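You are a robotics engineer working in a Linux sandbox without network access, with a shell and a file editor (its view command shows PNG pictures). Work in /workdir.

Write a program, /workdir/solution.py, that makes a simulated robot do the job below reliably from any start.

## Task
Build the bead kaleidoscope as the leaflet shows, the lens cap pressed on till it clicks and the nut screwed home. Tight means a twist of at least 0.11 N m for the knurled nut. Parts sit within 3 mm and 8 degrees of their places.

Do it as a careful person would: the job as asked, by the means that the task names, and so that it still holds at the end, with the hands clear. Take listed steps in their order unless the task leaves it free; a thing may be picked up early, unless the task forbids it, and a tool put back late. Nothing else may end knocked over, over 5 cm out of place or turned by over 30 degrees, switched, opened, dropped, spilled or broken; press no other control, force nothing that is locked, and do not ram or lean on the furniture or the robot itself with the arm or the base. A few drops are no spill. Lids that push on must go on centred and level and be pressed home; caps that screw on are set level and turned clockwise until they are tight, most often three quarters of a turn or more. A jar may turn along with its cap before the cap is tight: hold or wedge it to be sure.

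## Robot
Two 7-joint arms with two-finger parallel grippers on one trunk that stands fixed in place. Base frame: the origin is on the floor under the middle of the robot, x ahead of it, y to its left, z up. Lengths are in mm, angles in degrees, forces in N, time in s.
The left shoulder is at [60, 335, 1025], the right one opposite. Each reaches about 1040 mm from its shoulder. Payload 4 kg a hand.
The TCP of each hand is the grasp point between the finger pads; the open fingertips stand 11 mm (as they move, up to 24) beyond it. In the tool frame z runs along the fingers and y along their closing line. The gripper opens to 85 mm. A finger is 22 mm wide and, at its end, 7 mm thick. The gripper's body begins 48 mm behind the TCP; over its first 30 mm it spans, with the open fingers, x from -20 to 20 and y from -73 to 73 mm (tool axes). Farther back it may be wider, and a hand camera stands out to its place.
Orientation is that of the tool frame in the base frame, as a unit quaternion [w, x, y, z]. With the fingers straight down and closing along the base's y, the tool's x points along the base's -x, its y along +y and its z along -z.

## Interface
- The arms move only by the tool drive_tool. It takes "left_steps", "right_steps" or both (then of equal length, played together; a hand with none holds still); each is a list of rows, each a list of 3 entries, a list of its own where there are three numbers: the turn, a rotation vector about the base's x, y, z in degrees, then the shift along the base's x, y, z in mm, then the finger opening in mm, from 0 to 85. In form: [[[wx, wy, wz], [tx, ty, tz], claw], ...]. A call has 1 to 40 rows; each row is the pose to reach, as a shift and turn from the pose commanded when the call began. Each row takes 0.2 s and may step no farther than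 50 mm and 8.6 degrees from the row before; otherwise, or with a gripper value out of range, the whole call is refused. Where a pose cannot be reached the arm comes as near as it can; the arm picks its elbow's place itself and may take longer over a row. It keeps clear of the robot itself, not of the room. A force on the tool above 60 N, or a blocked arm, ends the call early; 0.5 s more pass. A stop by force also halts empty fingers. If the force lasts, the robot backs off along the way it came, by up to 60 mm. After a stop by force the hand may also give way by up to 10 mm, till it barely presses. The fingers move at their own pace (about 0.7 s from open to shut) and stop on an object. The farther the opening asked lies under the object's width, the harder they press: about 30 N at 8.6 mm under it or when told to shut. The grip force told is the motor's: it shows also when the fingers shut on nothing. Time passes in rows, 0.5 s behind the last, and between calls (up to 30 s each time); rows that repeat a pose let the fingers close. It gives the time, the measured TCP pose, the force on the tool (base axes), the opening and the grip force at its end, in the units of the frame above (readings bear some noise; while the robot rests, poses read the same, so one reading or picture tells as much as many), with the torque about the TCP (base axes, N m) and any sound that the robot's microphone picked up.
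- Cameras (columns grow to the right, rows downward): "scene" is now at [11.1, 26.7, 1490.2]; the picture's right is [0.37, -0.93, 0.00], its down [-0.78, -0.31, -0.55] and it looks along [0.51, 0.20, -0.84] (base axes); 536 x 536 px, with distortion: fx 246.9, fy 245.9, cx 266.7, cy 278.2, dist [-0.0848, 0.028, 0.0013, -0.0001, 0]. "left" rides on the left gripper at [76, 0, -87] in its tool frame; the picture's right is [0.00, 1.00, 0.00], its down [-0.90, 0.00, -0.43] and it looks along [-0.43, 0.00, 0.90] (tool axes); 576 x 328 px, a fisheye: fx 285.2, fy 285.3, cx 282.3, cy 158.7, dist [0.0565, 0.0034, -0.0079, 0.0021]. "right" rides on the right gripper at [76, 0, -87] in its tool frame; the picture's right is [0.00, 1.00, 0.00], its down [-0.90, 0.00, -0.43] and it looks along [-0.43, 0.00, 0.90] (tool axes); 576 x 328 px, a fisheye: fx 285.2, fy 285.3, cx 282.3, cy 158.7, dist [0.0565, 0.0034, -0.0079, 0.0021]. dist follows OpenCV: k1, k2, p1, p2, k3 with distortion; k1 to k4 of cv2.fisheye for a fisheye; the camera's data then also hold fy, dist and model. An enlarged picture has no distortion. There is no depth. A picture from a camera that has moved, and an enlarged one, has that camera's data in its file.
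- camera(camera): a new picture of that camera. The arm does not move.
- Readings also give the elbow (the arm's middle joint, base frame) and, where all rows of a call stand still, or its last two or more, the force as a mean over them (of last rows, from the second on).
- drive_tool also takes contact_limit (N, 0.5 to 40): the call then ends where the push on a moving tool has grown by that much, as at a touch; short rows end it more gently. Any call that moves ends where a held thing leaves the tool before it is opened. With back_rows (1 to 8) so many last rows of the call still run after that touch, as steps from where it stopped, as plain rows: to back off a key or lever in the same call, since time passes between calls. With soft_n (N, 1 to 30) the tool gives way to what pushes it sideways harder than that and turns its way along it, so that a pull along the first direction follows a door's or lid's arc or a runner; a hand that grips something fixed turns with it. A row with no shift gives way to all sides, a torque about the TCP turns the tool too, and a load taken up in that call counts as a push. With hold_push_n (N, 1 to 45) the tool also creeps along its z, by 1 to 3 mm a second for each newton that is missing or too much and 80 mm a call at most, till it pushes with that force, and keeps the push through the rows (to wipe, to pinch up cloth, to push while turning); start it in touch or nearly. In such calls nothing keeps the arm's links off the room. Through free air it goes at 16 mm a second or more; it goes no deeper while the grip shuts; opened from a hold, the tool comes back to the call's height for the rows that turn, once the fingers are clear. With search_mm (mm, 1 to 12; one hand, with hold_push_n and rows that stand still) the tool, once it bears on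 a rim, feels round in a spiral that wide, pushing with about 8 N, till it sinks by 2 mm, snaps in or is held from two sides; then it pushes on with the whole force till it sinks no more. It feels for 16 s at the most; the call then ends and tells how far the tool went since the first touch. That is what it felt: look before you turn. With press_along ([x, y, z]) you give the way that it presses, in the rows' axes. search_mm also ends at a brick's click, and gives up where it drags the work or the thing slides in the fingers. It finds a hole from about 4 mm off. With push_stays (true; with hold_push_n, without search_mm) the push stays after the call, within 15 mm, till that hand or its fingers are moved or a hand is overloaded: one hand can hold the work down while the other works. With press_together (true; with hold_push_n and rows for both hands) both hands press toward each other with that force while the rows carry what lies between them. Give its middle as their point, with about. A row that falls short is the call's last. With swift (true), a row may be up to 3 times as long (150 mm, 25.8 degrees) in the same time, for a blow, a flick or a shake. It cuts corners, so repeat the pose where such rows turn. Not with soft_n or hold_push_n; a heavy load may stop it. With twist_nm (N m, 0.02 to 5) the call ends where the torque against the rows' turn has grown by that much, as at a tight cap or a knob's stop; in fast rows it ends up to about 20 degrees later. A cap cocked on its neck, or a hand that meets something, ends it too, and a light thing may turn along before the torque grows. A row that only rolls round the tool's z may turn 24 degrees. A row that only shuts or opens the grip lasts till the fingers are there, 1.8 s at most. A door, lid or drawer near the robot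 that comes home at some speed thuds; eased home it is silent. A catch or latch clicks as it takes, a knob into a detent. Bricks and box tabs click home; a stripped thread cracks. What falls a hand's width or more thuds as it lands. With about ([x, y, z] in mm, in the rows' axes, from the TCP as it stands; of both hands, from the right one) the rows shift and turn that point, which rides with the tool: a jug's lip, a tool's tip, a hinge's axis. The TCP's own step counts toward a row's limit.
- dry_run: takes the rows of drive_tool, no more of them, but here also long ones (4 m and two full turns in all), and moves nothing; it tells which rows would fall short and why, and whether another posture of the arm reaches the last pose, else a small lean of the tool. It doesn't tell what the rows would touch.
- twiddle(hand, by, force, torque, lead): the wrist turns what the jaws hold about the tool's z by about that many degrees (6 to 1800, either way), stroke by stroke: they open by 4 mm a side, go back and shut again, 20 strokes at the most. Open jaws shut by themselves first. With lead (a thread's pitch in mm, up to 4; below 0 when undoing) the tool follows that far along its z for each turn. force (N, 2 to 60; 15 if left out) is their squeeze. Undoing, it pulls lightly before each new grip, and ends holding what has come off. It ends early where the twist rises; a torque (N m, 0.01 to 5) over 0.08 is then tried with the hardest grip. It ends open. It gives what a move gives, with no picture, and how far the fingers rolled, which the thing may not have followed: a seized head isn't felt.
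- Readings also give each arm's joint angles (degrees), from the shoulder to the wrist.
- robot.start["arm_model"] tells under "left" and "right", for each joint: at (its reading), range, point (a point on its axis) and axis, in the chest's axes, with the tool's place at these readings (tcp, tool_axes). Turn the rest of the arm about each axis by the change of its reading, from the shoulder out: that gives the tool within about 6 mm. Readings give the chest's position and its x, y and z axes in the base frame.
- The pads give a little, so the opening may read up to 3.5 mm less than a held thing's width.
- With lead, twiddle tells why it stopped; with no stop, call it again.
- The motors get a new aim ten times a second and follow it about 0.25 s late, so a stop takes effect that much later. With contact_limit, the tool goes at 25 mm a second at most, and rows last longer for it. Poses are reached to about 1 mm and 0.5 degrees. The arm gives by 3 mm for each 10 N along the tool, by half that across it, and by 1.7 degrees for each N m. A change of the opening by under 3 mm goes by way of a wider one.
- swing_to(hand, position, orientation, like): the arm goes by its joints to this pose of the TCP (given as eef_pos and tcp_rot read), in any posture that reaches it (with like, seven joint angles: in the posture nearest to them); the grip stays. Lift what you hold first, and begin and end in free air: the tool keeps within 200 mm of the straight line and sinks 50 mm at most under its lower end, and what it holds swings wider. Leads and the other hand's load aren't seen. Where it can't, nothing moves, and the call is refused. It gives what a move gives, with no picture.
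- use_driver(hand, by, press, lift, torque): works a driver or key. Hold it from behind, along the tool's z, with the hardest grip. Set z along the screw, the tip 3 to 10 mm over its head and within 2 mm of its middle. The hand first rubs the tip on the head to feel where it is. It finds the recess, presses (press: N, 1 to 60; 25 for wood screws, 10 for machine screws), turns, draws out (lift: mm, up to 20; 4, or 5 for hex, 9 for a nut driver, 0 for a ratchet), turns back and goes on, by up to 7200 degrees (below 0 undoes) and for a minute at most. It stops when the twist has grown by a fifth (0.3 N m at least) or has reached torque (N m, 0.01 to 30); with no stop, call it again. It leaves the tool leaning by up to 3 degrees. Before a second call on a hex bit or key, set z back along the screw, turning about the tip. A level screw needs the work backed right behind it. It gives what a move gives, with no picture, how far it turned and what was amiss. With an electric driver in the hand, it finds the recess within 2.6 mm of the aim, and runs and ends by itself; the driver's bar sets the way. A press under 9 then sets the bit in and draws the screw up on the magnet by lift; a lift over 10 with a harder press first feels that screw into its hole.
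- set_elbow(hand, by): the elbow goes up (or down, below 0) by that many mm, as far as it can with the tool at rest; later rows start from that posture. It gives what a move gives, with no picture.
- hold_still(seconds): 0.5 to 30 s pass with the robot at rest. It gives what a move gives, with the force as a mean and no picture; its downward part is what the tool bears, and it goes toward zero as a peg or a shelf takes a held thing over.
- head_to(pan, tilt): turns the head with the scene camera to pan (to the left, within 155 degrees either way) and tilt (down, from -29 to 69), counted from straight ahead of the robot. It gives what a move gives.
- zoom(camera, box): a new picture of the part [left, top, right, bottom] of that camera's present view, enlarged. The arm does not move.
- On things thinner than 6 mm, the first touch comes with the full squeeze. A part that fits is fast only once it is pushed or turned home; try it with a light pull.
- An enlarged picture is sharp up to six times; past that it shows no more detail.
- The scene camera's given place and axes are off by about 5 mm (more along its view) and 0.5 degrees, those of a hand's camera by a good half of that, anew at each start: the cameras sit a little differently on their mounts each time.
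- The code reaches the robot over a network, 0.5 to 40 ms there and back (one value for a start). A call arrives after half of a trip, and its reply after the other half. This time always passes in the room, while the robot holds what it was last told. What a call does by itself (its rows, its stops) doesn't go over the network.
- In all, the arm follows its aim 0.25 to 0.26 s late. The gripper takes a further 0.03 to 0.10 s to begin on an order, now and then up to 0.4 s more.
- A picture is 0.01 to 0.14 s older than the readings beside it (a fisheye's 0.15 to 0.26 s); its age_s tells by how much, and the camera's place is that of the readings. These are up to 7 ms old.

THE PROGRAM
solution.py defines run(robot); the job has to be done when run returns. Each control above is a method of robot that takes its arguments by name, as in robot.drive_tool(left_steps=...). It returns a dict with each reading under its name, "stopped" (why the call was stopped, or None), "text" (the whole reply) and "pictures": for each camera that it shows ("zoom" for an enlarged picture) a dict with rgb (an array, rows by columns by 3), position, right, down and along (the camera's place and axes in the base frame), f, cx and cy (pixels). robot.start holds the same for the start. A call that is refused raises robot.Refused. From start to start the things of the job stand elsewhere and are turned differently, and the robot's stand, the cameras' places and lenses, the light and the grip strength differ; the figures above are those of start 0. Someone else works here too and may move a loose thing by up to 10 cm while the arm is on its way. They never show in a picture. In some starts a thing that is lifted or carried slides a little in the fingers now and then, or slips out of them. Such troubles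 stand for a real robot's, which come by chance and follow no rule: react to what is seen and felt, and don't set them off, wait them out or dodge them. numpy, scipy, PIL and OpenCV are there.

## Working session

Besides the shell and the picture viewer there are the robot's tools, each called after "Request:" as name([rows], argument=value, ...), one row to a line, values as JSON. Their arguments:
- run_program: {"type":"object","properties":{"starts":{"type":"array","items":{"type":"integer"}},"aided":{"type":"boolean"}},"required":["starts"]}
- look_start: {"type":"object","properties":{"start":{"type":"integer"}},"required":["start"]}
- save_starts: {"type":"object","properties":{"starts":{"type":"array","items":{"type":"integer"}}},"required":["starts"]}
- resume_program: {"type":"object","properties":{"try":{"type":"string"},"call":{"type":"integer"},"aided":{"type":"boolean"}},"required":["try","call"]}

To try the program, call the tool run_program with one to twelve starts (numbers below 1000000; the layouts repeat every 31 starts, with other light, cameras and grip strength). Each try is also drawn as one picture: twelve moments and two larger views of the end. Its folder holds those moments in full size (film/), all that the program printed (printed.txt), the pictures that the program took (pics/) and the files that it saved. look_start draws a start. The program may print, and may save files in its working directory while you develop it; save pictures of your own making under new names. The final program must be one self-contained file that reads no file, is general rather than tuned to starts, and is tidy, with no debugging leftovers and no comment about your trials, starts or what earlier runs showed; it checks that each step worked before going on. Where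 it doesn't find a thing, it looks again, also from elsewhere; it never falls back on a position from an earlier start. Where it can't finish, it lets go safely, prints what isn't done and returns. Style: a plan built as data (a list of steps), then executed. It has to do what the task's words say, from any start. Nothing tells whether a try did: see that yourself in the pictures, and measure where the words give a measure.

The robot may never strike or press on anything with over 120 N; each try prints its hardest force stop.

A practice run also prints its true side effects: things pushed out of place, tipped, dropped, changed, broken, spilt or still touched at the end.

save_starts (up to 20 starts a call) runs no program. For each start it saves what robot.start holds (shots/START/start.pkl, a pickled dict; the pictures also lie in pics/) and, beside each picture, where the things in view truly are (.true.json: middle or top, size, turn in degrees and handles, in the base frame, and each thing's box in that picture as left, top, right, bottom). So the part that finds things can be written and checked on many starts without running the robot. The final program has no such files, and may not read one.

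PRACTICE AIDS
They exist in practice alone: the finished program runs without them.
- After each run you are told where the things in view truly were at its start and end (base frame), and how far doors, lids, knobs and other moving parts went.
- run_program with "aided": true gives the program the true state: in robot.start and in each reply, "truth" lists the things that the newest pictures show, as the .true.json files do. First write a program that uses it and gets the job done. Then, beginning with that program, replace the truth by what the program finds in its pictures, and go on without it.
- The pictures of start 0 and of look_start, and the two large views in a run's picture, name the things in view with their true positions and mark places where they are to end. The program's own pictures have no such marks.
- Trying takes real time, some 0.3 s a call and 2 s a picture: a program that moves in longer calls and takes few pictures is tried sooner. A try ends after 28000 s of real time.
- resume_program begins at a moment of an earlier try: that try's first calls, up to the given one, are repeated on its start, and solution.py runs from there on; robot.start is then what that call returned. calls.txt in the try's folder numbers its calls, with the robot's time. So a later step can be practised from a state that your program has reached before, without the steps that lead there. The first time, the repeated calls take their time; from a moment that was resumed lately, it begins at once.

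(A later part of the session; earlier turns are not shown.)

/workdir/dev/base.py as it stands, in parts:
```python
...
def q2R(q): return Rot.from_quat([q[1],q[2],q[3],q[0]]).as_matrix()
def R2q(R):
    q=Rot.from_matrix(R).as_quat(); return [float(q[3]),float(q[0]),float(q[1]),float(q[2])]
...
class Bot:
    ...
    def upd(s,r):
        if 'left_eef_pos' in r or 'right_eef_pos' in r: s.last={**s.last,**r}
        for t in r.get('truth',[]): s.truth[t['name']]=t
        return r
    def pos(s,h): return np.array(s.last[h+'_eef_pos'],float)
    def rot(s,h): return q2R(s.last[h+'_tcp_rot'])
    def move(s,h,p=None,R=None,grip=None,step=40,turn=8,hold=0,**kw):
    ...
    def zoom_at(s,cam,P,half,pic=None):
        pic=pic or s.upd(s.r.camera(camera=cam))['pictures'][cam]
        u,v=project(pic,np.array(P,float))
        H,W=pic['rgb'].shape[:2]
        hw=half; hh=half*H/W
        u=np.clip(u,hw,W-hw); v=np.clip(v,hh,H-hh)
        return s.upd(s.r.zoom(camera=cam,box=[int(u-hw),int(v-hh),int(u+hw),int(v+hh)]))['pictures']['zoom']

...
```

```bash
cd /workdir/dev && cat >> base.py <<'E'

def grip_frame(yaw,pitch=0):
    f=np.array([np.cos(np.radians(yaw)),np.sin(np.radians(yaw)),0]); u=np.array([0,0,1.])
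    c,s=np.cos(np.radians(pitch)),np.sin(np.radians(pitch))
    z=f*s-u*c; x=f*c+u*s
    return np.stack([x,np.cross(z,x),z],1)

class Kin:
    def __init__(s,m,chest):
        s.at=np.array(m['at']); s.rng=np.array(m['range']); s.pt=np.array(m['point'])+chest
        s.ax=np.array(m['axis']); s.ax/=np.linalg.norm(s.ax,axis=1)[:,None]
        s.tcp=np.array(m['tcp'])+chest; s.R0=np.array(m['tool_axes']).T
    def fk(s,q):
        R=np.eye(3); t=np.zeros(3); P=[];A=[]
        for i in range(7):
            P.append(R@s.pt[i]+t); A.append(R@s.ax[i])
            Ri=cv2.Rodrigues(s.ax[i]*np.radians(q[i]-s.at[i]))[0]
            t=t+R@(s.pt[i]-Ri@s.pt[i]); R=R@Ri
        return R@s.tcp+t,R@s.R0,np.array(P),np.array(A)
    def ik(s,p,R,q0):
        q=np.array(q0,float)
        for it in range(80):
            pp,RR,P,A=s.fk(q)
            e=np.r_[p-pp,200*cv2.Rodrigues(R@RR.T)[0].ravel()]
            if np.linalg.norm(e)<.2: break
            J=np.vstack([np.cross(A,pp-P).T,200*A.T])
            dq=np.degrees(J.T@np.linalg.solve(J@J.T+100*np.eye(6),e))
            q=np.clip(q+dq*min(1,15/np.abs(dq).max()),s.rng[:,0],s.rng[:,1])
        return q,np.linalg.norm(e)
E
cat > k.py <<'E'
from base import *
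np.set_printoptions(precision=1,suppress=True,linewidth=150)
for s in (0,1,2,3,5,12,14,19):
    st=pickle.load(open(f'../shots/{s}/start.pkl','rb'))
    print(s,st['left_joint angles'],st['left_elbow'],st['right_joint angles'],st['right_elbow'])
st=pickle.load(open(f'../shots/0/start.pkl','rb'))
K=Kin(st['arm_model']['left'],np.array(st['chest position']))
for p,pitch in (([872,235,765],25),([872,235,765],20),([872,235,900],25),([450,400,765],25),([369,514,800],25),([369,514,800],0),([600,250,900],0),([600,250,900],25),([600,250,900],40),([812,122,765],25),([762,348,920],0)):
    yaw=np.degrees(np.arctan2(p[1]-335,p[0]-60))
    q,e=K.ik(np.array(p),grip_frame(yaw,pitch),[0,30,0,80,0,60,0])
    print(p,pitch,q,round(e,1),K.fk(q)[2][3])
K=Kin(st['arm_model']['right'],np.array(st['chest position']))
for p,pitch in (([600,250,790],60),([600,250,790],75),([550,524,790],70),([700,400,790],70),([760,350,790],70)):
    yaw=np.degrees(np.arctan2(p[1]+335,p[0]-60))
    q,e=K.ik(np.array(p),grip_frame(yaw,pitch),[45,30,0,80,0,20,0])
    print(p,pitch,q,round(e,1),K.fk(q)[2][3])
E
python3 k.py
cat > t1.py <<'E'
def run(robot):
    b=Bot(robot)
    T=b.truth
    c=lambda n:np.array(T[n]['centre'])
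    t0=time.time()
    r=b.upd(robot.swing_to(hand='left',position=[520,380,1030],orientation=R2q(grip_frame(0,25)),like=[0,10,0,100,0,45,0]))
    print(r['text'], list(r['pictures']), time.time()-t0)
    pic=robot.camera(camera='left')['pictures']['left']
    print({k:v for k,v in pic.items() if k!='rgb'})
    r=b.move('left',[640,380,930],grip_frame(45,80))
    robot.camera(camera='left')
    robot.zoom(camera='left',box=[100,0,476,214])
    tube=c('kaleidoscope tube')
    b.move('left',[640,300,950],grip_frame(0,25))
    r=b.move('left',[tube[0],tube[1],920],grip_frame(0,40))
    b.zoom_at('left',tube+[0,0,20],100)
    b.move('left',tube+[-60,60,50],grip_frame(-45,70))
    b.zoom_at('left',tube+[0,0,20],140)
    b.move('left',[620,350,950],grip_frame(0,25))
    for n,h in (('mirror prism',850),('spacer collar',790),('lens cap',790),('knurled nut',790),('blue bead wheel',800),('red bead wheel',800)):
        p=c(n)
        yaw=30 if 'collar' in n else -20
        b.move('left',[p[0],p[1],950],grip_frame(yaw,25))
        b.move('left',[p[0],p[1],h],grip_frame(yaw,25))
        b.zoom_at('left',p+[0,0,20*('prism' in n)],100 if 'wheel' in n or 'prism' in n else 50)
        print(n,b.pos('left'),b.last['left_joint angles'])
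        b.move('left',[p[0],p[1],950],grip_frame(yaw,25))
    print(b.truth)
E
cat base.py t1.py > ../solution.py
```

```text
0 [0.5, 9.7, 31.8, 84.7, -5.1, 87.0, -148.8] [135.0, 338.2, 1439.4] [43.3, 17.9, -1.2, 79.3, 0.4, 82.8, 135.5] [158.9, -244.0, 1430.3]
1 [26.5, 18.7, 58.1, 93.5, -16.2, 76.9, -146.0] [187.0, 275.9, 1421.3] [46.8, 22.7, -0.1, 83.7, 0.0, 73.6, 133.1] [176.3, -219.3, 1412.2]
2 [-16.7, 29.1, 30.1, 72.9, -14.3, 81.6, -134.4] [257.8, 393.8, 1392.7] [51.6, 29.1, -0.1, 79.5, 0.1, 71.4, 128.3] [191.6, -175.3, 1393.1]
3 [17.4, 8.3, 41.9, 87.6, -5.6, 86.2, -155.4] [122.8, 318.3, 1438.5] [13.7, 27.8, 51.5, 76.1, -21.5, 86.0, -144.0] [258.6, -293.0, 1392.4]
5 [0.4, 32.4, 43.2, 72.1, -21.7, 83.5, -139.5] [289.0, 334.0, 1378.1] [49.7, 24.3, 0.0, 71.3, 0.0, 84.3, 130.3] [174.8, -202.9, 1406.1]
12 [35.8, 28.4, 71.8, 91.8, -27.4, 79.8, -141.1] [230.5, 218.3, 1391.5] [44.5, 18.1, -0.2, 73.1, 0.1, 88.7, 135.3] [154.4, -241.3, 1426.4]
14 [118.6, -43.7, 69.8, 94.0, 41.3, 100.9, 133.8] [205.4, 573.8, 1331.3] [40.1, 18.3, -4.8, 85.7, 1.5, 76.1, 135.0] [164.0, -247.5, 1423.2]
19 [-12.9, 13.1, 27.2, 93.0, -6.1, 75.4, -139.0] [153.4, 359.2, 1435.6] [50.1, 28.5, -1.6, 80.5, 0.8, 71.0, 128.2] [194.1, -176.4, 1392.7]
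[872, 235, 765] 25 [ 6.2 70.4 -0.9 42.1  0.8 42.4  0.2] 0.0 [ 454.6  292.3 1165.9]
[872, 235, 765] 20 [ 6.4 75.2 -0.6 28.9  0.5 55.9  0.4] 0.0 [ 464.8  290.1 1132.4]
[872, 235, 900] 25 [ 6.3 62.9 -0.9 33.8  0.6 58.4  0.3] 0.0 [ 432.8  294.3 1216.6]
[450, 400, 765] 25 [-11.1  37.2  -0.4 140.8   0.9 -23.    0.5] 0.0 [ 308.8  384.2 1359.7]
[369, 514, 800] 25 [-31.2  28.6   0.4 145.    2.3 -20.1  -0.9] 16.2 [ 229.8  439.  1393.9]
[369, 514, 800] 0 [-25.9  30.4   6.8 122.   -7.3  28.    8.2] 0.0 [ 249.5  428.  1387.4]
[600, 250, 900] 0 [ 6.9 39.2 -2.5 77.7  1.8 63.1 -0.7] 0.2 [ 324.2  303.5 1351.1]
[600, 250, 900] 25 [  6.4  26.9  -2.3 107.4   2.1  20.7  -1.1] 0.0 [ 249.8  314.1 1399.9]
[600, 250, 900] 40 [  7.   25.6  -1.2 122.7   1.   -8.2   0. ] 0.0 [ 240.8  313.3 1404.3]
[812, 122, 765] 25 [14.2 64.5 -2.7 56.4  3.5 34.1 -1.5] 0.1 [ 429.2  242.1 1206.3]
[762, 348, 920] 0 [-1.4 68.7  1.8 11.9 -1.7 99.5  0.7] 0.1 [ 451.7  345.  1177.7]
[600, 250, 790] 60 [ 46.5  62.3  -0.5  88.8   0.6 -31.1   0.2] 0.1 [ 320.5  -63.6 1220.2]
[600, 250, 790] 75 [ 46.5  70.   -0.3  91.8   0.7 -56.8   0.1] 0.0 [ 335.9  -46.8 1168.9]
[550, 524, 790] 70 [60.1 86.5  0.7 33.   2.5 -9.4 -3. ] 0.0 [ 273.8   31.6 1050.6]
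[700, 400, 790] 70 [ 48.5  83.8  -0.3  39.9   1.3 -13.7  -0.8] 0.1 [ 341.4  -20.5 1070.3]
[760, 350, 790] 70 [ 43.7  84.7  -0.9  37.5   1.1 -12.2  -0. ] 0.1 [ 366.6  -44.4 1063.4]
```

Request:
run_program(starts=[0], aided=true)

```text
start 0: the program ran to its end; ended at 53 s after 43 calls; force stops 0; side effects: none; picture: runs/004_start0/film.png
truly, at the start (base frame, mm): kaleidoscope tube middle [697.0, 292.0, 817.0], turned 35.0 degrees; mirror prism middle [635.0, 332.0, 778.0], turned 157.0 degrees; spacer collar middle [710.0, 368.0, 746.0], turned 74.0 degrees; blue bead wheel middle [823.0, 212.0, 747.0], turned 1.0 degrees; red bead wheel middle [741.0, 120.0, 747.0], turned -141.0 degrees; lens cap middle [590.0, 394.0, 745.0], turned 38.0 degrees; knurled nut middle [458.0, 442.0, 746.0], turned 115.0 degrees
truly, at the end (base frame, mm): kaleidoscope tube middle [683.0, 289.0, 817.0], turned 30.0 degrees; mirror prism middle [635.0, 332.0, 778.0], turned 157.0 degrees; spacer collar middle [710.0, 368.0, 746.0], turned 74.0 degrees; blue bead wheel middle [823.0, 212.0, 747.0], turned 1.0 degrees; red bead wheel middle [741.0, 120.0, 747.0], turned -141.0 degrees; lens cap middle [590.0, 393.0, 745.0], turned 38.0 degrees; knurled nut middle [457.0, 442.0, 746.0], turned 115.0 degrees; blue bead board middle [663.0, 325.0, 742.0], turned -47.0 degrees; kaleidoscope leaflet middle [889.0, 490.0, 863.0], turned -39.0 degrees
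joint angles: [43.3, 17.9, -1.2, 79.3, 0.4, 82.8, 135.5]
right_elbow: [158.9, -244.0, 1430.3]
chest position: [-0.0, 0.0, 1024.7]
chest axes: [[1.0, 0.0, 0.0], [0.0, 1.0, 0.0], [0.0, 0.0, 1.0]]
head pan, tilt: [21.7, 56.8] [] 7.438572406768799
{'position': array([ 552. ,  379.6, 1141.5]), 'right': array([ 0.0012, -1.    ,  0.0042]), 'down': array([-0.9999, -0.0012,  0.0113]), 'along': array([-0.0113, -0.0042, -0.9999]), 'f': 285.2, 'cx': 282.3, 'cy': 158.7, 'fy': 285.3, 'dist': array([ 0.0565,  0.0034, -0.0079,  0.0021]), 'model': 'fisheye', 'age_s': 0.186}
mirror prism [635.9 333.1 849.7] [36.1, 59.2, 76.7, 104.2, 91.6, -68.9, -91.2]
spacer collar [720.2 371.9 828.1] [32.9, 60.7, 63.7, 87.1, 111.4, -45.4, -163.6]
lens cap [587.1 393.5 791.5] [9.0, 43.8, 35.5, 112.7, 96.1, -37.3, -72.2]
knurled nut [457.6 440.4 791.7] [-6.7, 36.3, 31.3, 131.6, 87.4, -36.8, -42.4]
blue bead wheel [822.8 211.7 799.2] [25.0, 66.8, 47.9, 59.0, 114.9, -52.0, -133.5]
red bead wheel [741.3 118.6 801.9] [38.9, 59.6, 45.6, 76.5, 115.9, -42.3, -134.6]
{'kaleidoscope tube': {'name': 'kaleidoscope tube', 'centre': [683.0, 289.0, 817.0], 'size': [65.0, 62.0, 157.0], 'yaw': 30.0, 'tilt': 0, 'foot_top_z': [739.0, 896.0]}, 'mirror prism': {'name': 'mirror prism', 'centre': [635.0, 332.0, 778.0], 'size': [20.0, 23.0, 78.0], 'yaw': 157.0, 'tilt': 0, 'foot_top_z': [739.0, 817.0]}, 'spacer collar': {'name': 'spacer collar', 'centre': [710.0, 368.0, 746.0], 'size': [14.0, 14.0, 14.0], 'yaw': 74.0, 'tilt': 0, 'foot_top_z': [739.0, 753.0]}, 'blue bead wheel': {'name': 'blue bead wheel', 'centre': [823.0, 212.0, 747.0], 'size': [77.0, 77.0, 17.0], 'yaw': 1.0, 'tilt': 0, 'foot_top_z': [739.0, 756.0]}, 'red bead wheel': {'name': 'red bead wheel', 'centre': [741.0, 120.0, 747.0], 'size': [77.0, 77.0, 17.0], 'yaw':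 -141.0, 'tilt': 0, 'foot_top_z': [739.0, 756.0]}, 'lens cap': {'name': 'lens cap', 'centre': [590.0, 393.0, 745.0], 'size': [42.0, 42.0, 12.0], 'yaw': 38.0, 'tilt': 0, 'foot_top_z': [739.0, 751.0]}, 'knurled nut': {'name': 'knurled nut', 'centre': [457.0, 442.0, 746.0], 'size': [27.0, 25.0, 15.0], 'yaw': 115.0, 'tilt': 0, 'foot_top_z': [739.0, 754.0]}, 'blue bead board': {'name': 'blue bead board', 'centre': [663.0, 325.0, 742.0], 'size': [500.0, 260.0, 25.0], 'yaw': -47.0, 'tilt': 0, 'foot_top_z': [730.0, 755.0]}, 'kaleidoscope leaflet': {'name': 'kaleidoscope leaflet', 'centre': [889.0, 490.0, 863.0], 'size': [420.0, 193.0, 265.0], 'yaw': -39.0, 'tilt': 0, 'foot_top_z': [730.0, 995.0]}}
```

```bash
cd /workdir; d=$(ls -d runs/* | tail -1); echo $d; cat $d/calls.txt | tr '\n' ';'; ls $d/pics | grep png | tr '\n' ' '
```

```text
runs/004_start0
1 8.8 s swing_to;2 8.8 s camera;3 12.8 s drive_tool;4 12.8 s camera;5 12.9 s zoom;6 16.9 s drive_tool;7 19.4 s drive_tool;8 19.4 s camera;9 19.4 s zoom;10 21.8 s drive_tool;11 21.8 s camera;12 21.8 s zoom;13 24.1 s drive_tool;14 25.3 s drive_tool;15 26.5 s drive_tool;16 26.5 s camera;17 26.6 s zoom;18 27.7 s drive_tool;19 29.7 s drive_tool;20 31.2 s drive_tool;21 31.2 s camera;22 31.2 s zoom;23 32.6 s drive_tool;24 35.3 s drive_tool;25 36.7 s drive_tool;26 36.7 s camera;27 36.8 s zoom;28 38.1 s drive_tool;29 39.4 s drive_tool;30 41.5 s drive_tool;31 41.6 s camera;32 41.6 s zoom;33 42.9 s drive_tool;34 45.7 s drive_tool;35 47.1 s drive_tool;36 47.1 s camera;37 47.1 s zoom;38 48.5 s drive_tool;39 49.8 s drive_tool;40 51.1 s drive_tool;41 51.1 s camera;42 51.1 s zoom;43 52.6 s drive_tool;000_left.png 000_right.png 000_scene.png 003_left.png 005_left.png 006_zoom.png 010_left.png 011_zoom.png 013_left.png 014_zoom.png 019_left.png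 020_zoom.png 025_left.png 026_zoom.png 031_left.png 032_zoom.png 037_left.png 038_zoom.png 043_left.png 044_zoom.png 048_left.png 049_zoom.png 
```

```bash
cd /workdir; cat > dev/mont.py <<'E'
import sys,numpy as np
from PIL import Image,ImageDraw
# mont.py out cols scale files...
out,cols,sc=sys.argv[1],int(sys.argv[2]),float(sys.argv[3]); fs=sys.argv[4:]
ims=[Image.open(f).convert('RGB') for f in fs]
ims=[i.resize((int(i.width*sc),int(i.height*sc)),Image.LANCZOS) for i in ims]
w=max(i.width for i in ims);h=max(i.height for i in ims)
M=Image.new('RGB',(w*cols,h*((len(ims)+cols-1)//cols)))
for k,(i,f) in enumerate(zip(ims,fs)):
    ImageDraw.Draw(i).text((2,2),f.split('/')[-1][:-4],fill=(255,255,0)); M.paste(i,(k%cols*w,k//cols*h))
M.save(out)
E
cd runs/004_start0/pics; ls -l --time-style=full-iso . | grep png | head -30 | awk '{print $7,$9}' | tr '\n' ' '; python3 /workdir/dev/mont.py /workdir/pics/m.png 3 1 003_left.png 005_left.png 006_zoom.png 010_left.png 011_zoom.png 013_left.png 014_zoom.png 019_left.png 020_zoom.png;  python3 /workdir/dev/mont.py /workdir/pics/m2.png 3 1 025_left.png 026_zoom.png 031_left.png 032_zoom.png 037_left.png 038_zoom.png 043_left.png 044_zoom.png 049_zoom.png; cat 038_zoom.json
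```

```text
00:00:00.000000000 000_left.png 00:00:00.000000000 000_right.png 00:00:00.000000000 000_scene.png 00:00:00.000000000 003_left.png 00:00:00.000000000 005_left.png 00:00:00.000000000 006_zoom.png 00:00:00.000000000 010_left.png 00:00:00.000000000 011_zoom.png 00:00:00.000000000 013_left.png 00:00:00.000000000 014_zoom.png 00:00:00.000000000 019_left.png 00:00:00.000000000 020_zoom.png 00:00:00.000000000 025_left.png 00:00:00.000000000 026_zoom.png 00:00:00.000000000 031_left.png 00:00:00.000000000 032_zoom.png 00:00:00.000000000 037_left.png 00:00:00.000000000 038_zoom.png 00:00:00.000000000 043_left.png 00:00:00.000000000 044_zoom.png 00:00:00.000000000 048_left.png 00:00:00.000000000 049_zoom.png {"position": [487.5, 428.6, 903.4], "right": [-0.344, -0.939, 0.0041], "down": [-0.9389, 0.3441, 0.0121], "along": [-0.0128, 0.0003, -0.9999], "f": 1587.7, "cx": 319.0, "cy": -31.4, "age_s": 0.175}
```

View /workdir/pics/m.png

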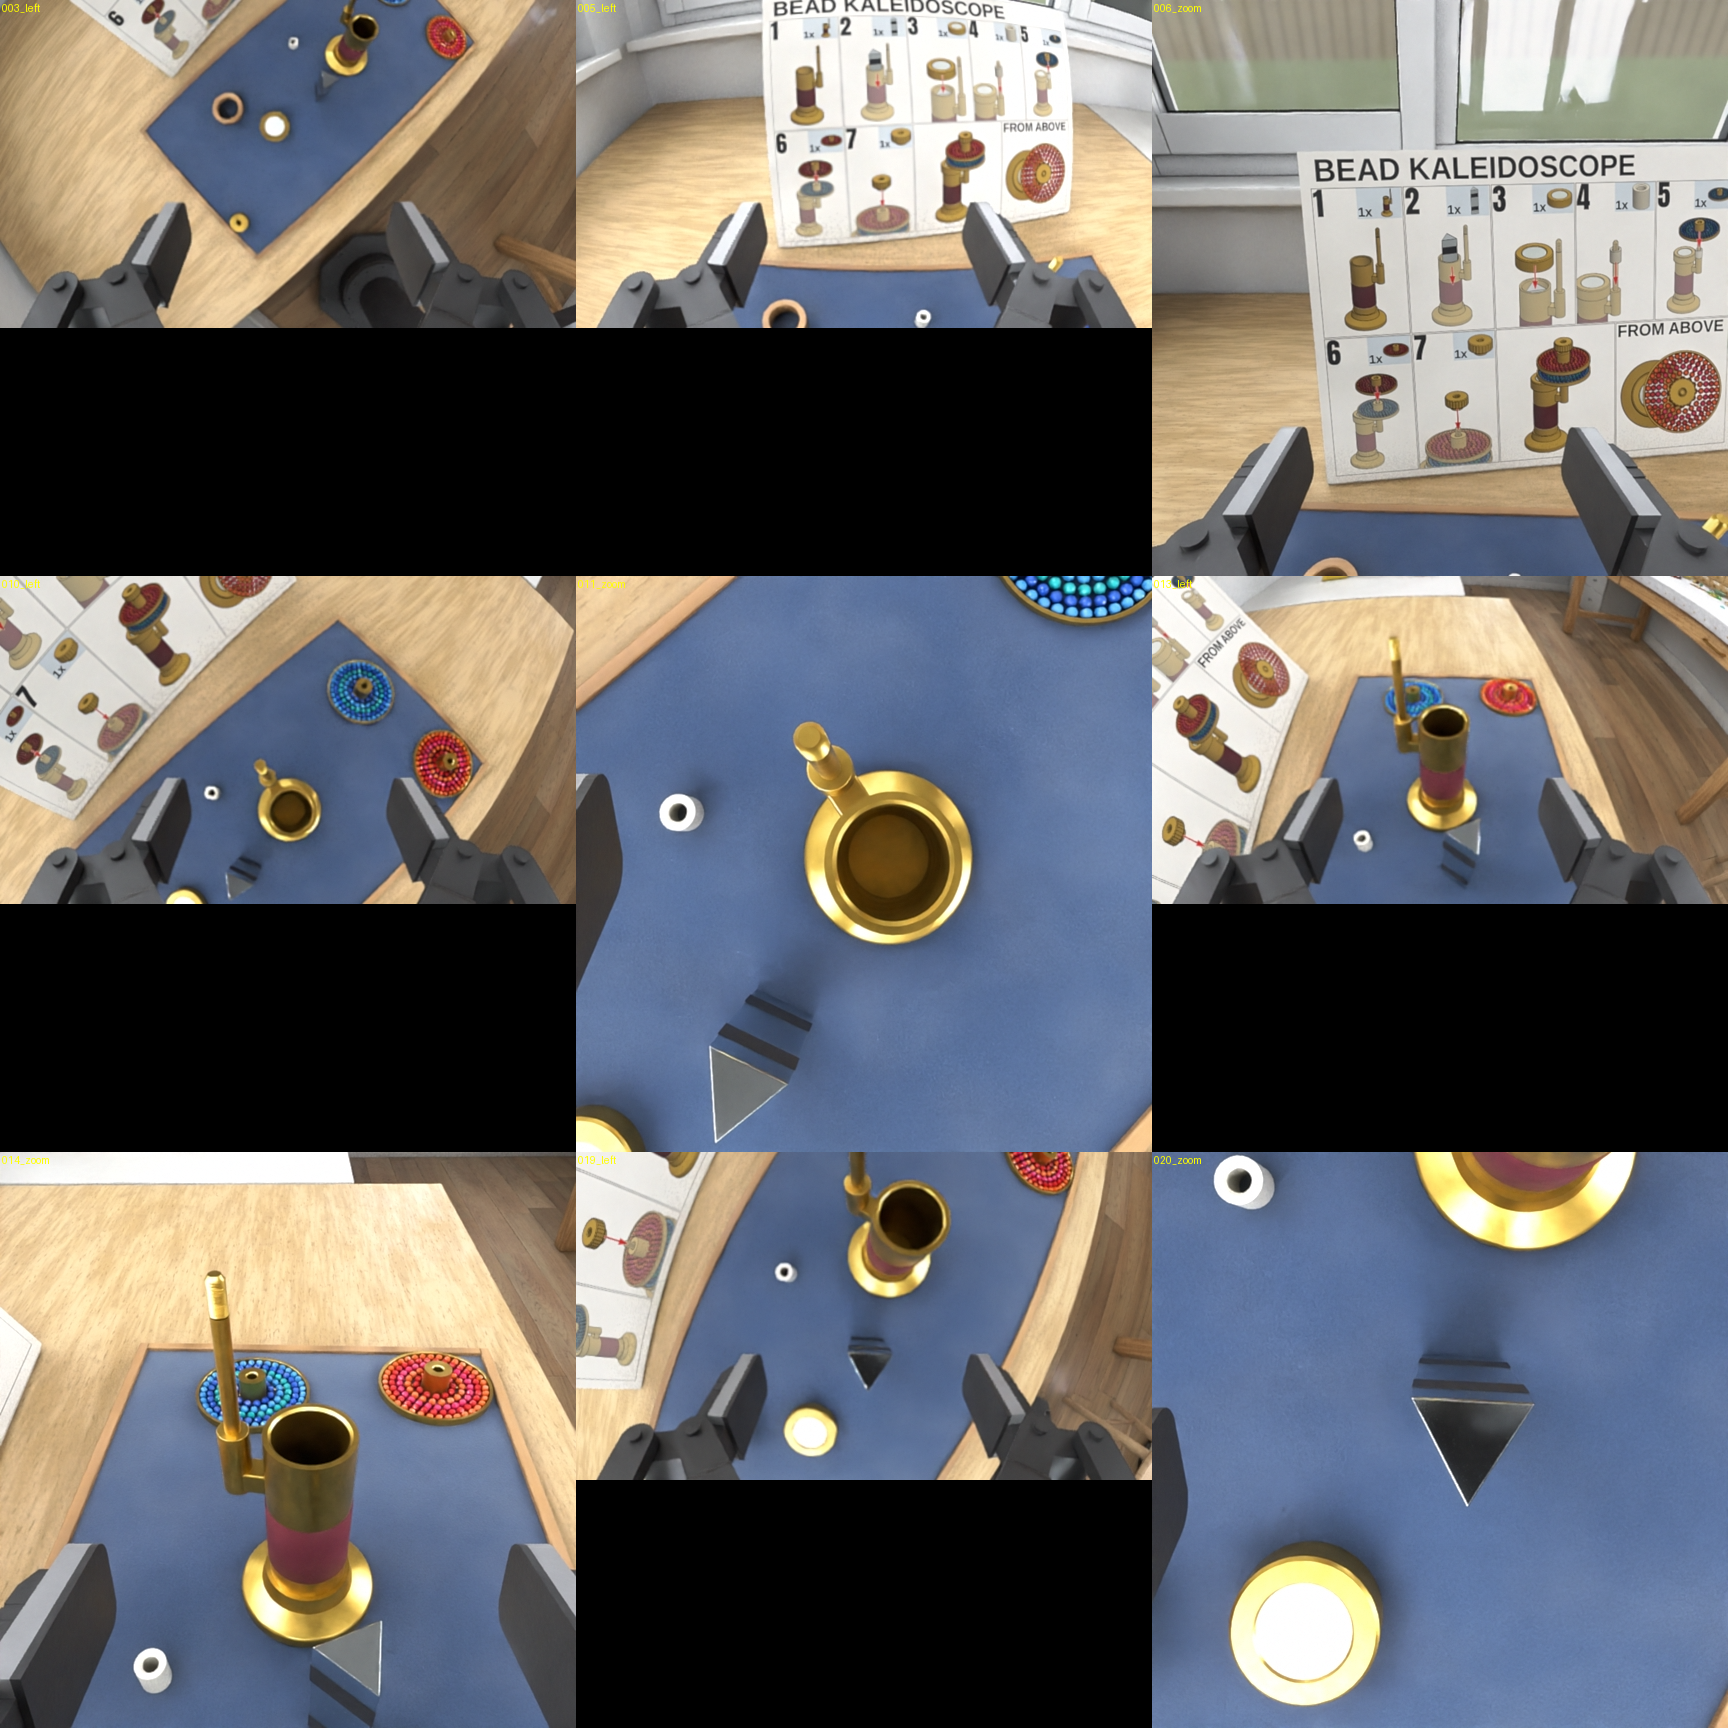

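View /workdir/pics/m2.png

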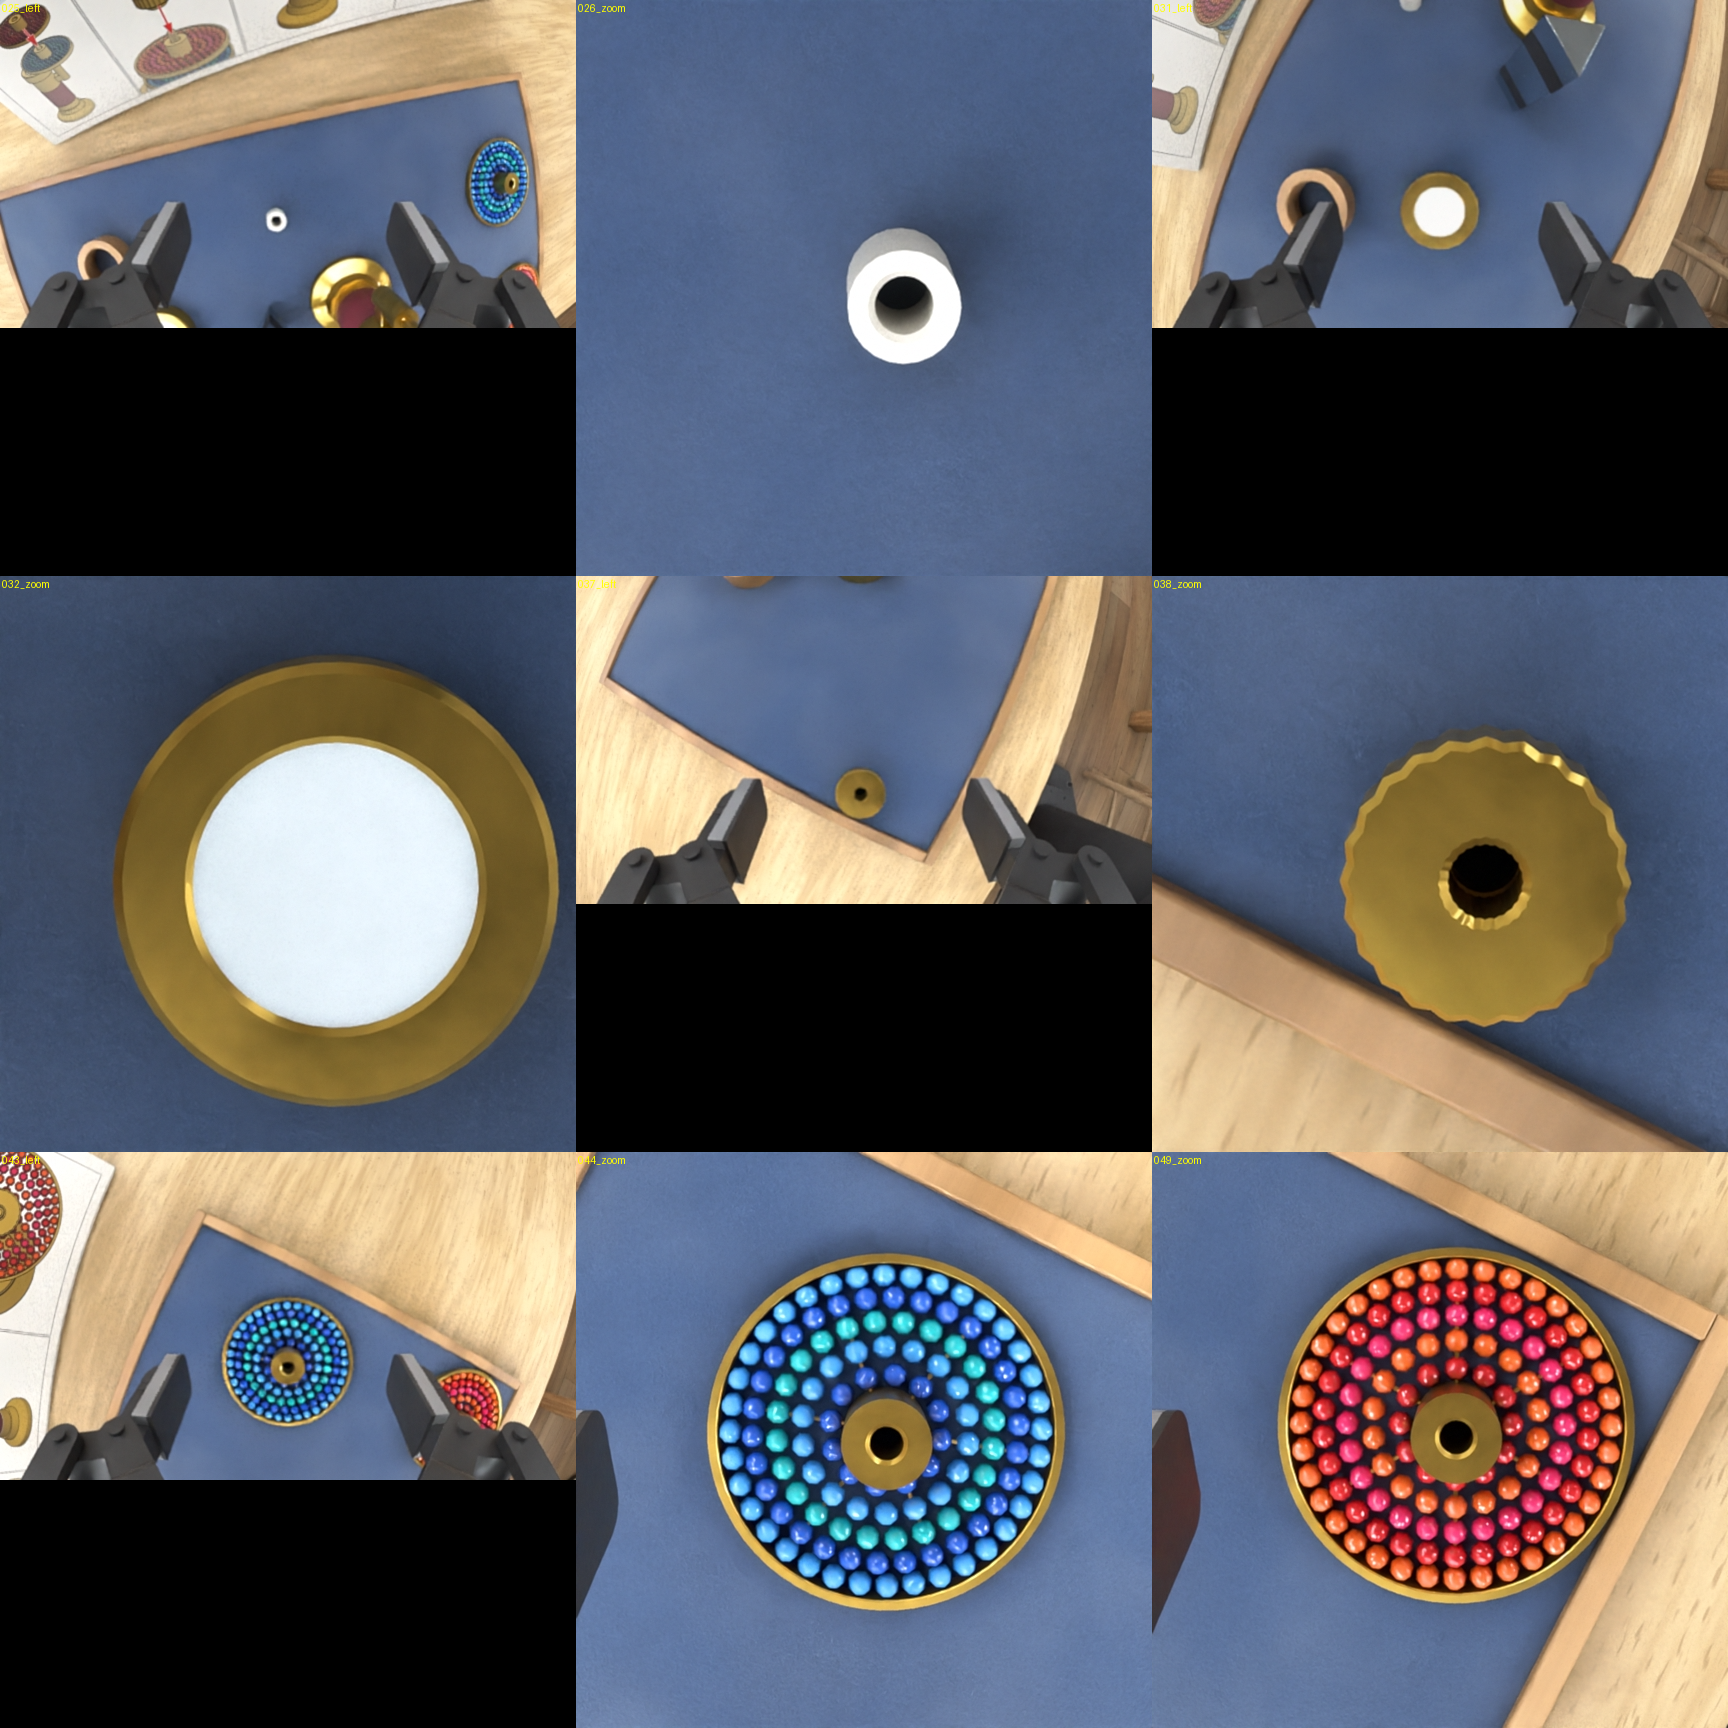

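```bash
cd /workdir/dev && cat > util.py <<'E'
from base import *
import json
from PIL import Image
np.set_printoptions(precision=2,suppress=True,linewidth=170)
def load(path):
    p=json.load(open(path+'.json')); p={k:(np.array(v) if isinstance(v,list) else v) for k,v in p.items()}
    p['rgb']=np.array(Image.open(path+'.png').convert('RGB')); return p
def ray(pic,uv):
    uv=np.asarray(uv,float)
    x=(uv[...,0]-pic['cx'])/pic['f']; y=(uv[...,1]-pic['cy'])/pic.get('fy',pic['f'])
    return x[...,None]*pic['right']+y[...,None]*pic['down']+pic['along']
def onz(pic,uv,z):
    d=ray(pic,uv); return pic['position']+d*((z-pic['position'][2])/d[...,2])[...,None]
def tri(obs):
    A=np.zeros((3,3));b=np.zeros(3)
    for p,uv in obs:
        d=ray(p,uv);d/=np.linalg.norm(d);M=np.eye(3)-np.outer(d,d);A+=M;b+=M@p['position']
    return np.linalg.solve(A,b)
def circ(c,r,n=90):
    a=np.linspace(0,2*np.pi,n,endpoint=False); return np.array(c)+r*np.stack([np.cos(a),np.sin(a),0*a],1)
E
cat > g.py <<'E'
from util import *
D='../runs/004_start0/pics/'
a=load(D+'011_zoom');b=load(D+'014_zoom')
print('tip',tri([(a,(234,162)),(b,(215,124))]))
print('rim',tri([(a,(318,288)),(b,(311,284))]))
print('boss',tri([(a,(253,192)),(b,(232,280))]))
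print('collar top',tri([(a,(103,238)),(b,(151,513))]))
print('prism',tri([(a,(134,470)),(b,(313,497))]),tri([(a,(211,509)),(b,(381,470))]),tri([(a,(140,565)),(b,(380,542))]))
for n,z in (('026',753),('032',751),('038',754),('044',756),('049',756)):
    p=load(D+n+'_zoom')
    c={'026':(328,306),'032':(336,307),'038':(333,305),'044':(310,292),'049':(304,285)}[n]
    P=onz(p,c,z); s=(P-p['position'])@p['along']/p['f']; print(n,P,'mm/px',s)
Image.fromarray(np.hstack([cv2.resize(b['rgb'][100:520,170:400],None,fx=2.5,fy=2.5,interpolation=cv2.INTER_CUBIC),cv2.resize(a['rgb'][60:480,190:420],None,fx=2.5,fy=2.5,interpolation=cv2.INTER_CUBIC)])).save('../pics/m.png')
# camera mounts and fingers
ims=[]
for s in range(20):
    st=pickle.load(open(f'../shots/{s}/start.pkl','rb'))
    o=[]
    for h in('left','right'):
        p=st['pictures'][h];R=q2R(st[h+'_tcp_rot'])
        o+=list(R.T@(p['position']-st[h+'_eef_pos']))+list(R.T@p['along'])
    if s<6: print(s,np.array(o),p['f'],p['cx'],p['cy'])
    ims.append(st['pictures']['left']['rgb'][190:290,120:460])
Image.fromarray(np.vstack([np.hstack(ims[i*4:i*4+4]) for i in range(5)])).save('../pics/m2.png')
E
python3 g.py
```

```text
tip [717.56 302.5  897.57]
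rim [693.6  285.17 838.19]
boss [718.17 302.3  835.35]
collar top [709.79 364.45 744.95]
prism [645.19 334.46 812.93] [635.86 313.13 813.85] [622.32 331.19 813.8 ]
026 [710.63 364.16 753.  ] mm/px 0.1181228921287005
032 [587.74 389.13 751.  ] mm/px 0.09542873314771609
038 [455.33 438.33 754.  ] mm/px 0.09435018690774631
044 [820.63 208.2  756.  ] mm/px 0.2044870101317007
049 [740.35 117.1  756.  ] mm/px 0.20711725705013428
0 [ 77.2   -0.8  -87.4   -0.43  -0.     0.9   75.7    0.7  -86.8   -0.43  -0.     0.9 ] 285.2 282.3 158.7
1 [ 77.4   -0.4  -87.8   -0.43  -0.     0.9   75.8    0.5  -86.7   -0.43  -0.     0.9 ] 285.2 282.3 158.7
2 [ 77.7   -0.2  -87.6   -0.43   0.     0.9   75.9    0.6  -86.7   -0.43   0.     0.9 ] 285.2 282.3 158.7
3 [ 75.52   0.1  -87.75  -0.43   0.     0.9   76.6   -0.6  -86.9   -0.43  -0.     0.9 ] 285.2 282.3 158.7
4 [ 77.4   -1.5  -87.9   -0.43   0.     0.9   76.2    0.5  -86.6   -0.43   0.     0.9 ] 285.2 282.3 158.7
5 [ 75.6   -1.7  -87.9   -0.43  -0.     0.9   77.3    0.47 -86.6   -0.43  -0.     0.9 ] 285.2 282.3 158.7
```

View /workdir/pics/m.png

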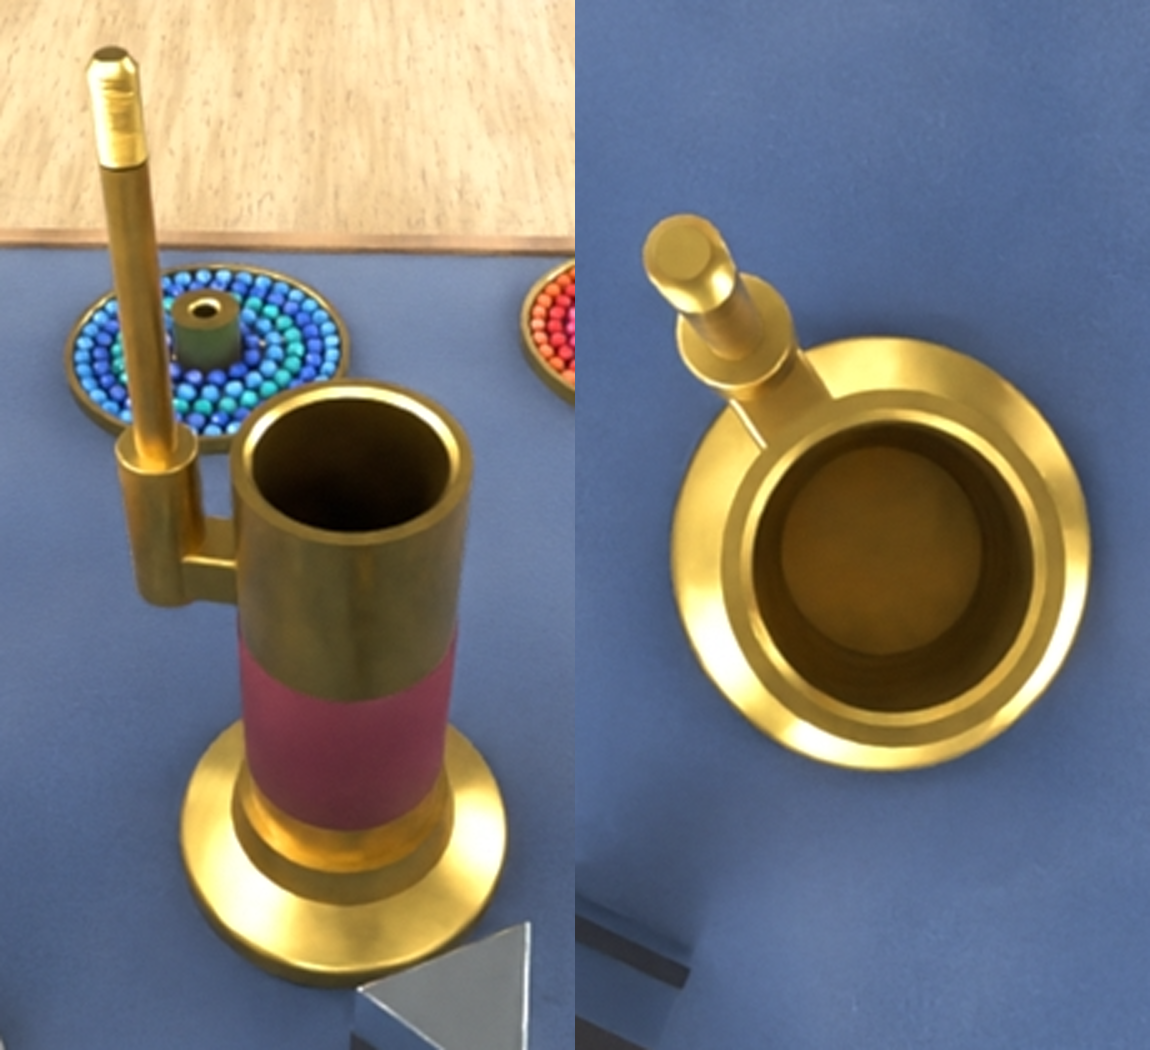

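View /workdir/pics/m2.png

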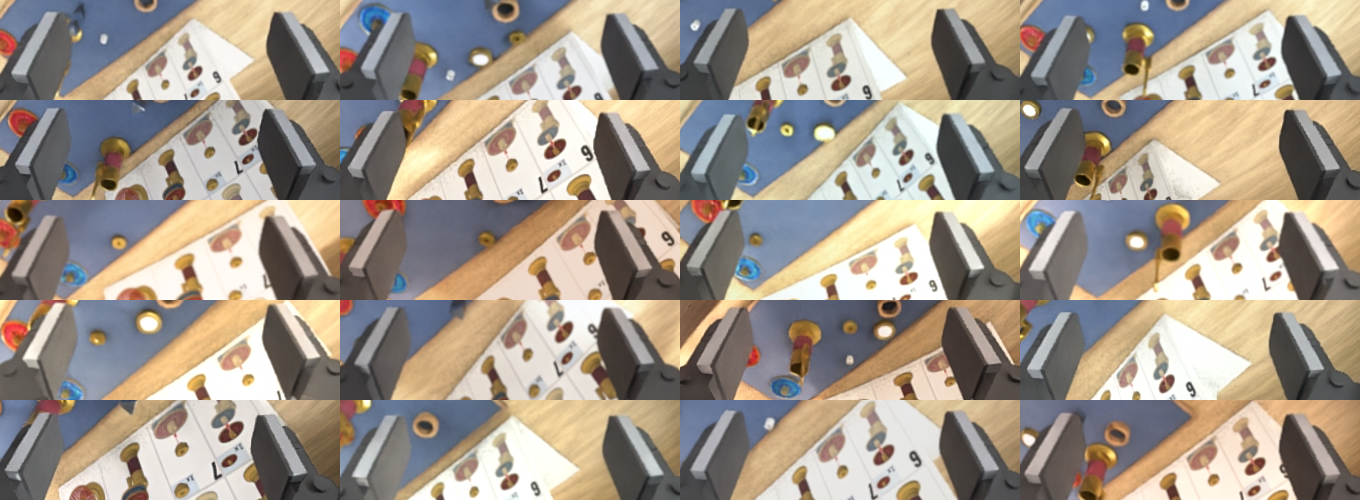

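```bash
cd /workdir/dev && cat > t2.py <<'E'
np.set_printoptions(precision=2,suppress=True,linewidth=170)
def run(robot):
    b=Bot(robot)
    T=b.truth
    c=lambda n:np.array(T[n]['centre'])
    b.upd(robot.swing_to(hand='left',position=[520,420,980],orientation=R2q(grip_frame(0,25)),like=[0,10,0,100,0,45,0]))
    t0=time.time(); pic=robot.camera(camera='left')['pictures']['left']; print('cam',time.time()-t0)
    log=[]
    cap=c('lens cap')+[0,0,6]
    off=np.array([76,0,-87.])
    def look(P,half):
        R=b.rot('left'); p=dict(pic); p['position']=b.pos('left')+R@off
        p['right']=R@[0,1,0];p['down']=R@[-.903,0,-.43];p['along']=R@[-.43,0,.903]
        t0=time.time(); z=b.zoom_at('left',P,half,p); dt=time.time()-t0
        log.append((b.pos('left'),b.rot('left'),{k:v for k,v in z.items() if k!='rgb'}))
        print('zoom',round(dt,1),b.pos('left'),R.T@(z['position']-b.pos('left')),R.T@z['along']*100,R.T@z['right']*100,b.last['left_joint angles'])
    for yaw,pitch,h in ((0,25,100),(0,25,30),(0,0,30),(45,0,30),(-135,0,100),(45,0,100),(135,0,100),(-45,0,100)):
        R=grip_frame(yaw,pitch)
        b.move('left',cap+[0,0,100],R)
        b.move('left',cap+[0,0,h],R,hold=2)
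        look(cap,70)
        b.move('left',cap+[0,0,100],R)
    pickle.dump(log,open('log.pkl','wb'))
    for pitch in (0,25):
        R=grip_frame(45,pitch)
        b.move('left',[530,400,800],R)
        for g in (85,56,40,28,14,0):
            b.move('left',[530,400,775],R,grip=g,hold=3)
            t0=time.time()
            r=b.move('left',[530,400,740],R,step=2,contact_limit=2)
            print(pitch,g,b.pos('left'),r['left_gripper_width'],r['left_contact_force'],r['stopped'],round(time.time()-t0,1))
            b.move('left',[530,400,775],R)
    print(r['text'][-600:])
    t0=time.time(); robot.zoom(camera='scene',box=[190,170,330,290]); print('scene zoom',time.time()-t0)
E
cat base.py t2.py > ../solution.py
```

```text
(no output)
```

Request:
run_program(starts=[0], aided=true)

```text
start 0: the program ran to its end; ended at 106 s after 73 calls; force stops 0; side effects: none; picture: runs/005_start0/film.png
truly, at the start (base frame, mm): kaleidoscope tube middle [697.0, 292.0, 817.0], turned 35.0 degrees; mirror prism middle [635.0, 332.0, 778.0], turned 157.0 degrees; spacer collar middle [710.0, 368.0, 746.0], turned 74.0 degrees; blue bead wheel middle [823.0, 212.0, 747.0], turned 1.0 degrees; red bead wheel middle [741.0, 120.0, 747.0], turned -141.0 degrees; lens cap middle [590.0, 394.0, 745.0], turned 38.0 degrees; knurled nut middle [458.0, 442.0, 746.0], turned 115.0 degrees
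truly, at the end (base frame, mm): kaleidoscope tube middle [697.0, 292.0, 817.0], turned 35.0 degrees; mirror prism middle [635.0, 332.0, 778.0], turned 157.0 degrees; spacer collar middle [710.0, 368.0, 746.0], turned 74.0 degrees; blue bead wheel middle [823.0, 212.0, 747.0], turned 1.0 degrees; red bead wheel middle [741.0, 120.0, 747.0], turned -141.0 degrees; lens cap middle [590.0, 393.0, 745.0], turned 38.0 degrees; knurled nut middle [458.0, 442.0, 746.0], turned 115.0 degrees; blue bead board middle [663.0, 325.0, 742.0], turned -47.0 degrees; kaleidoscope leaflet middle [889.0, 490.0, 863.0], turned -39.0 degrees
.3] stopped in row 8 (left hand): the force on the tool changed by as much as was asked; the commanded pose now lies on the row's line, as far along as the tool got 2.5
0 14 [529.9 398.6 763.2] 14.4 [-0.7, -0.3, 1.2] stopped in row 8 (left hand): the force on the tool changed by as much as was asked; the commanded pose now lies on the row's line, as far along as the tool got 4.3
0 0 [531.2 400.9 762.7] 0.3 [-0.2, 0.0, 0.8] stopped in row 8 (left hand): the force on the tool changed by as much as was asked; the commanded pose now lies on the row's line, as far along as the tool got 2.9
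25 85 [530.2 399.9 753.5] 85.1 [0.5, -0.7, 0.2] stopped in row 13 (left hand): the force on the tool changed by as much as was asked; the commanded pose now lies on the row's line, as far along as the tool got 3.3
25 56 [530.4 400.2 761.6] 56.0 [0.1, -0.2, 0.6] stopped in row 9 (left hand): the force on the tool changed by as much as was asked; the commanded pose now lies on the row's line, as far along as the tool got 2.9
25 40 [529.6 400.1 763.9] 39.9 [-0.3, -0.2, 1.0] stopped in row 7 (left hand): the force on the tool changed by as much as was asked; the commanded pose now lies on the row's line, as far along as the tool got 2.5
25 28 [529.8 400.4 765.1] 27.9 [0.3, -0.3, 0.6] stopped in row 7 (left hand): the force on the tool changed by as much as was asked; the commanded pose now lies on the row's line, as far along as the tool got 4.5
25 14 [529.9 399.5 765.5] 13.9 [0.4, 0.5, 0.4] stopped in row 7 (left hand): the force on the tool changed by as much as was asked; the commanded pose now lies on the row's line, as far along as the tool got 2.8
25 0 [529.8 399.6 765.2] 0.1 [-0.6, 0.3, 0.4] stopped in row 7 (left hand): the force on the tool changed by as much as was asked; the commanded pose now lies on the row's line, as far along as the tool got 2.8
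0, 0.0, 1.0, 0.0]
right_contact_force: [-0.7, -0.5, -0.1]
right_wrist_torque: [-0.01, 0.0, -0.01]
right_gripper_width: 85.2
right_grasp_force: 0.0
right_joint angles: [43.2, 17.9, -1.3, 79.3, 0.4, 82.8, 135.5]
right_elbow: [158.9, -244.0, 1430.3]
left joints allow a turn about the tool's z of: [300.0, -200.0]
chest position: [-0.0, 0.0, 1024.7]
chest axes: [[1.0, 0.0, 0.0], [0.0, 1.0, 0.0], [0.0, 0.0, 1.0]]
head pan, tilt: [21.7, 56.8]
stopped in row 7 (left hand): the force on the tool changed by as much as was asked; the commanded pose now lies on the row's line, as far along as the tool got
scene zoom 4.9704437255859375
```

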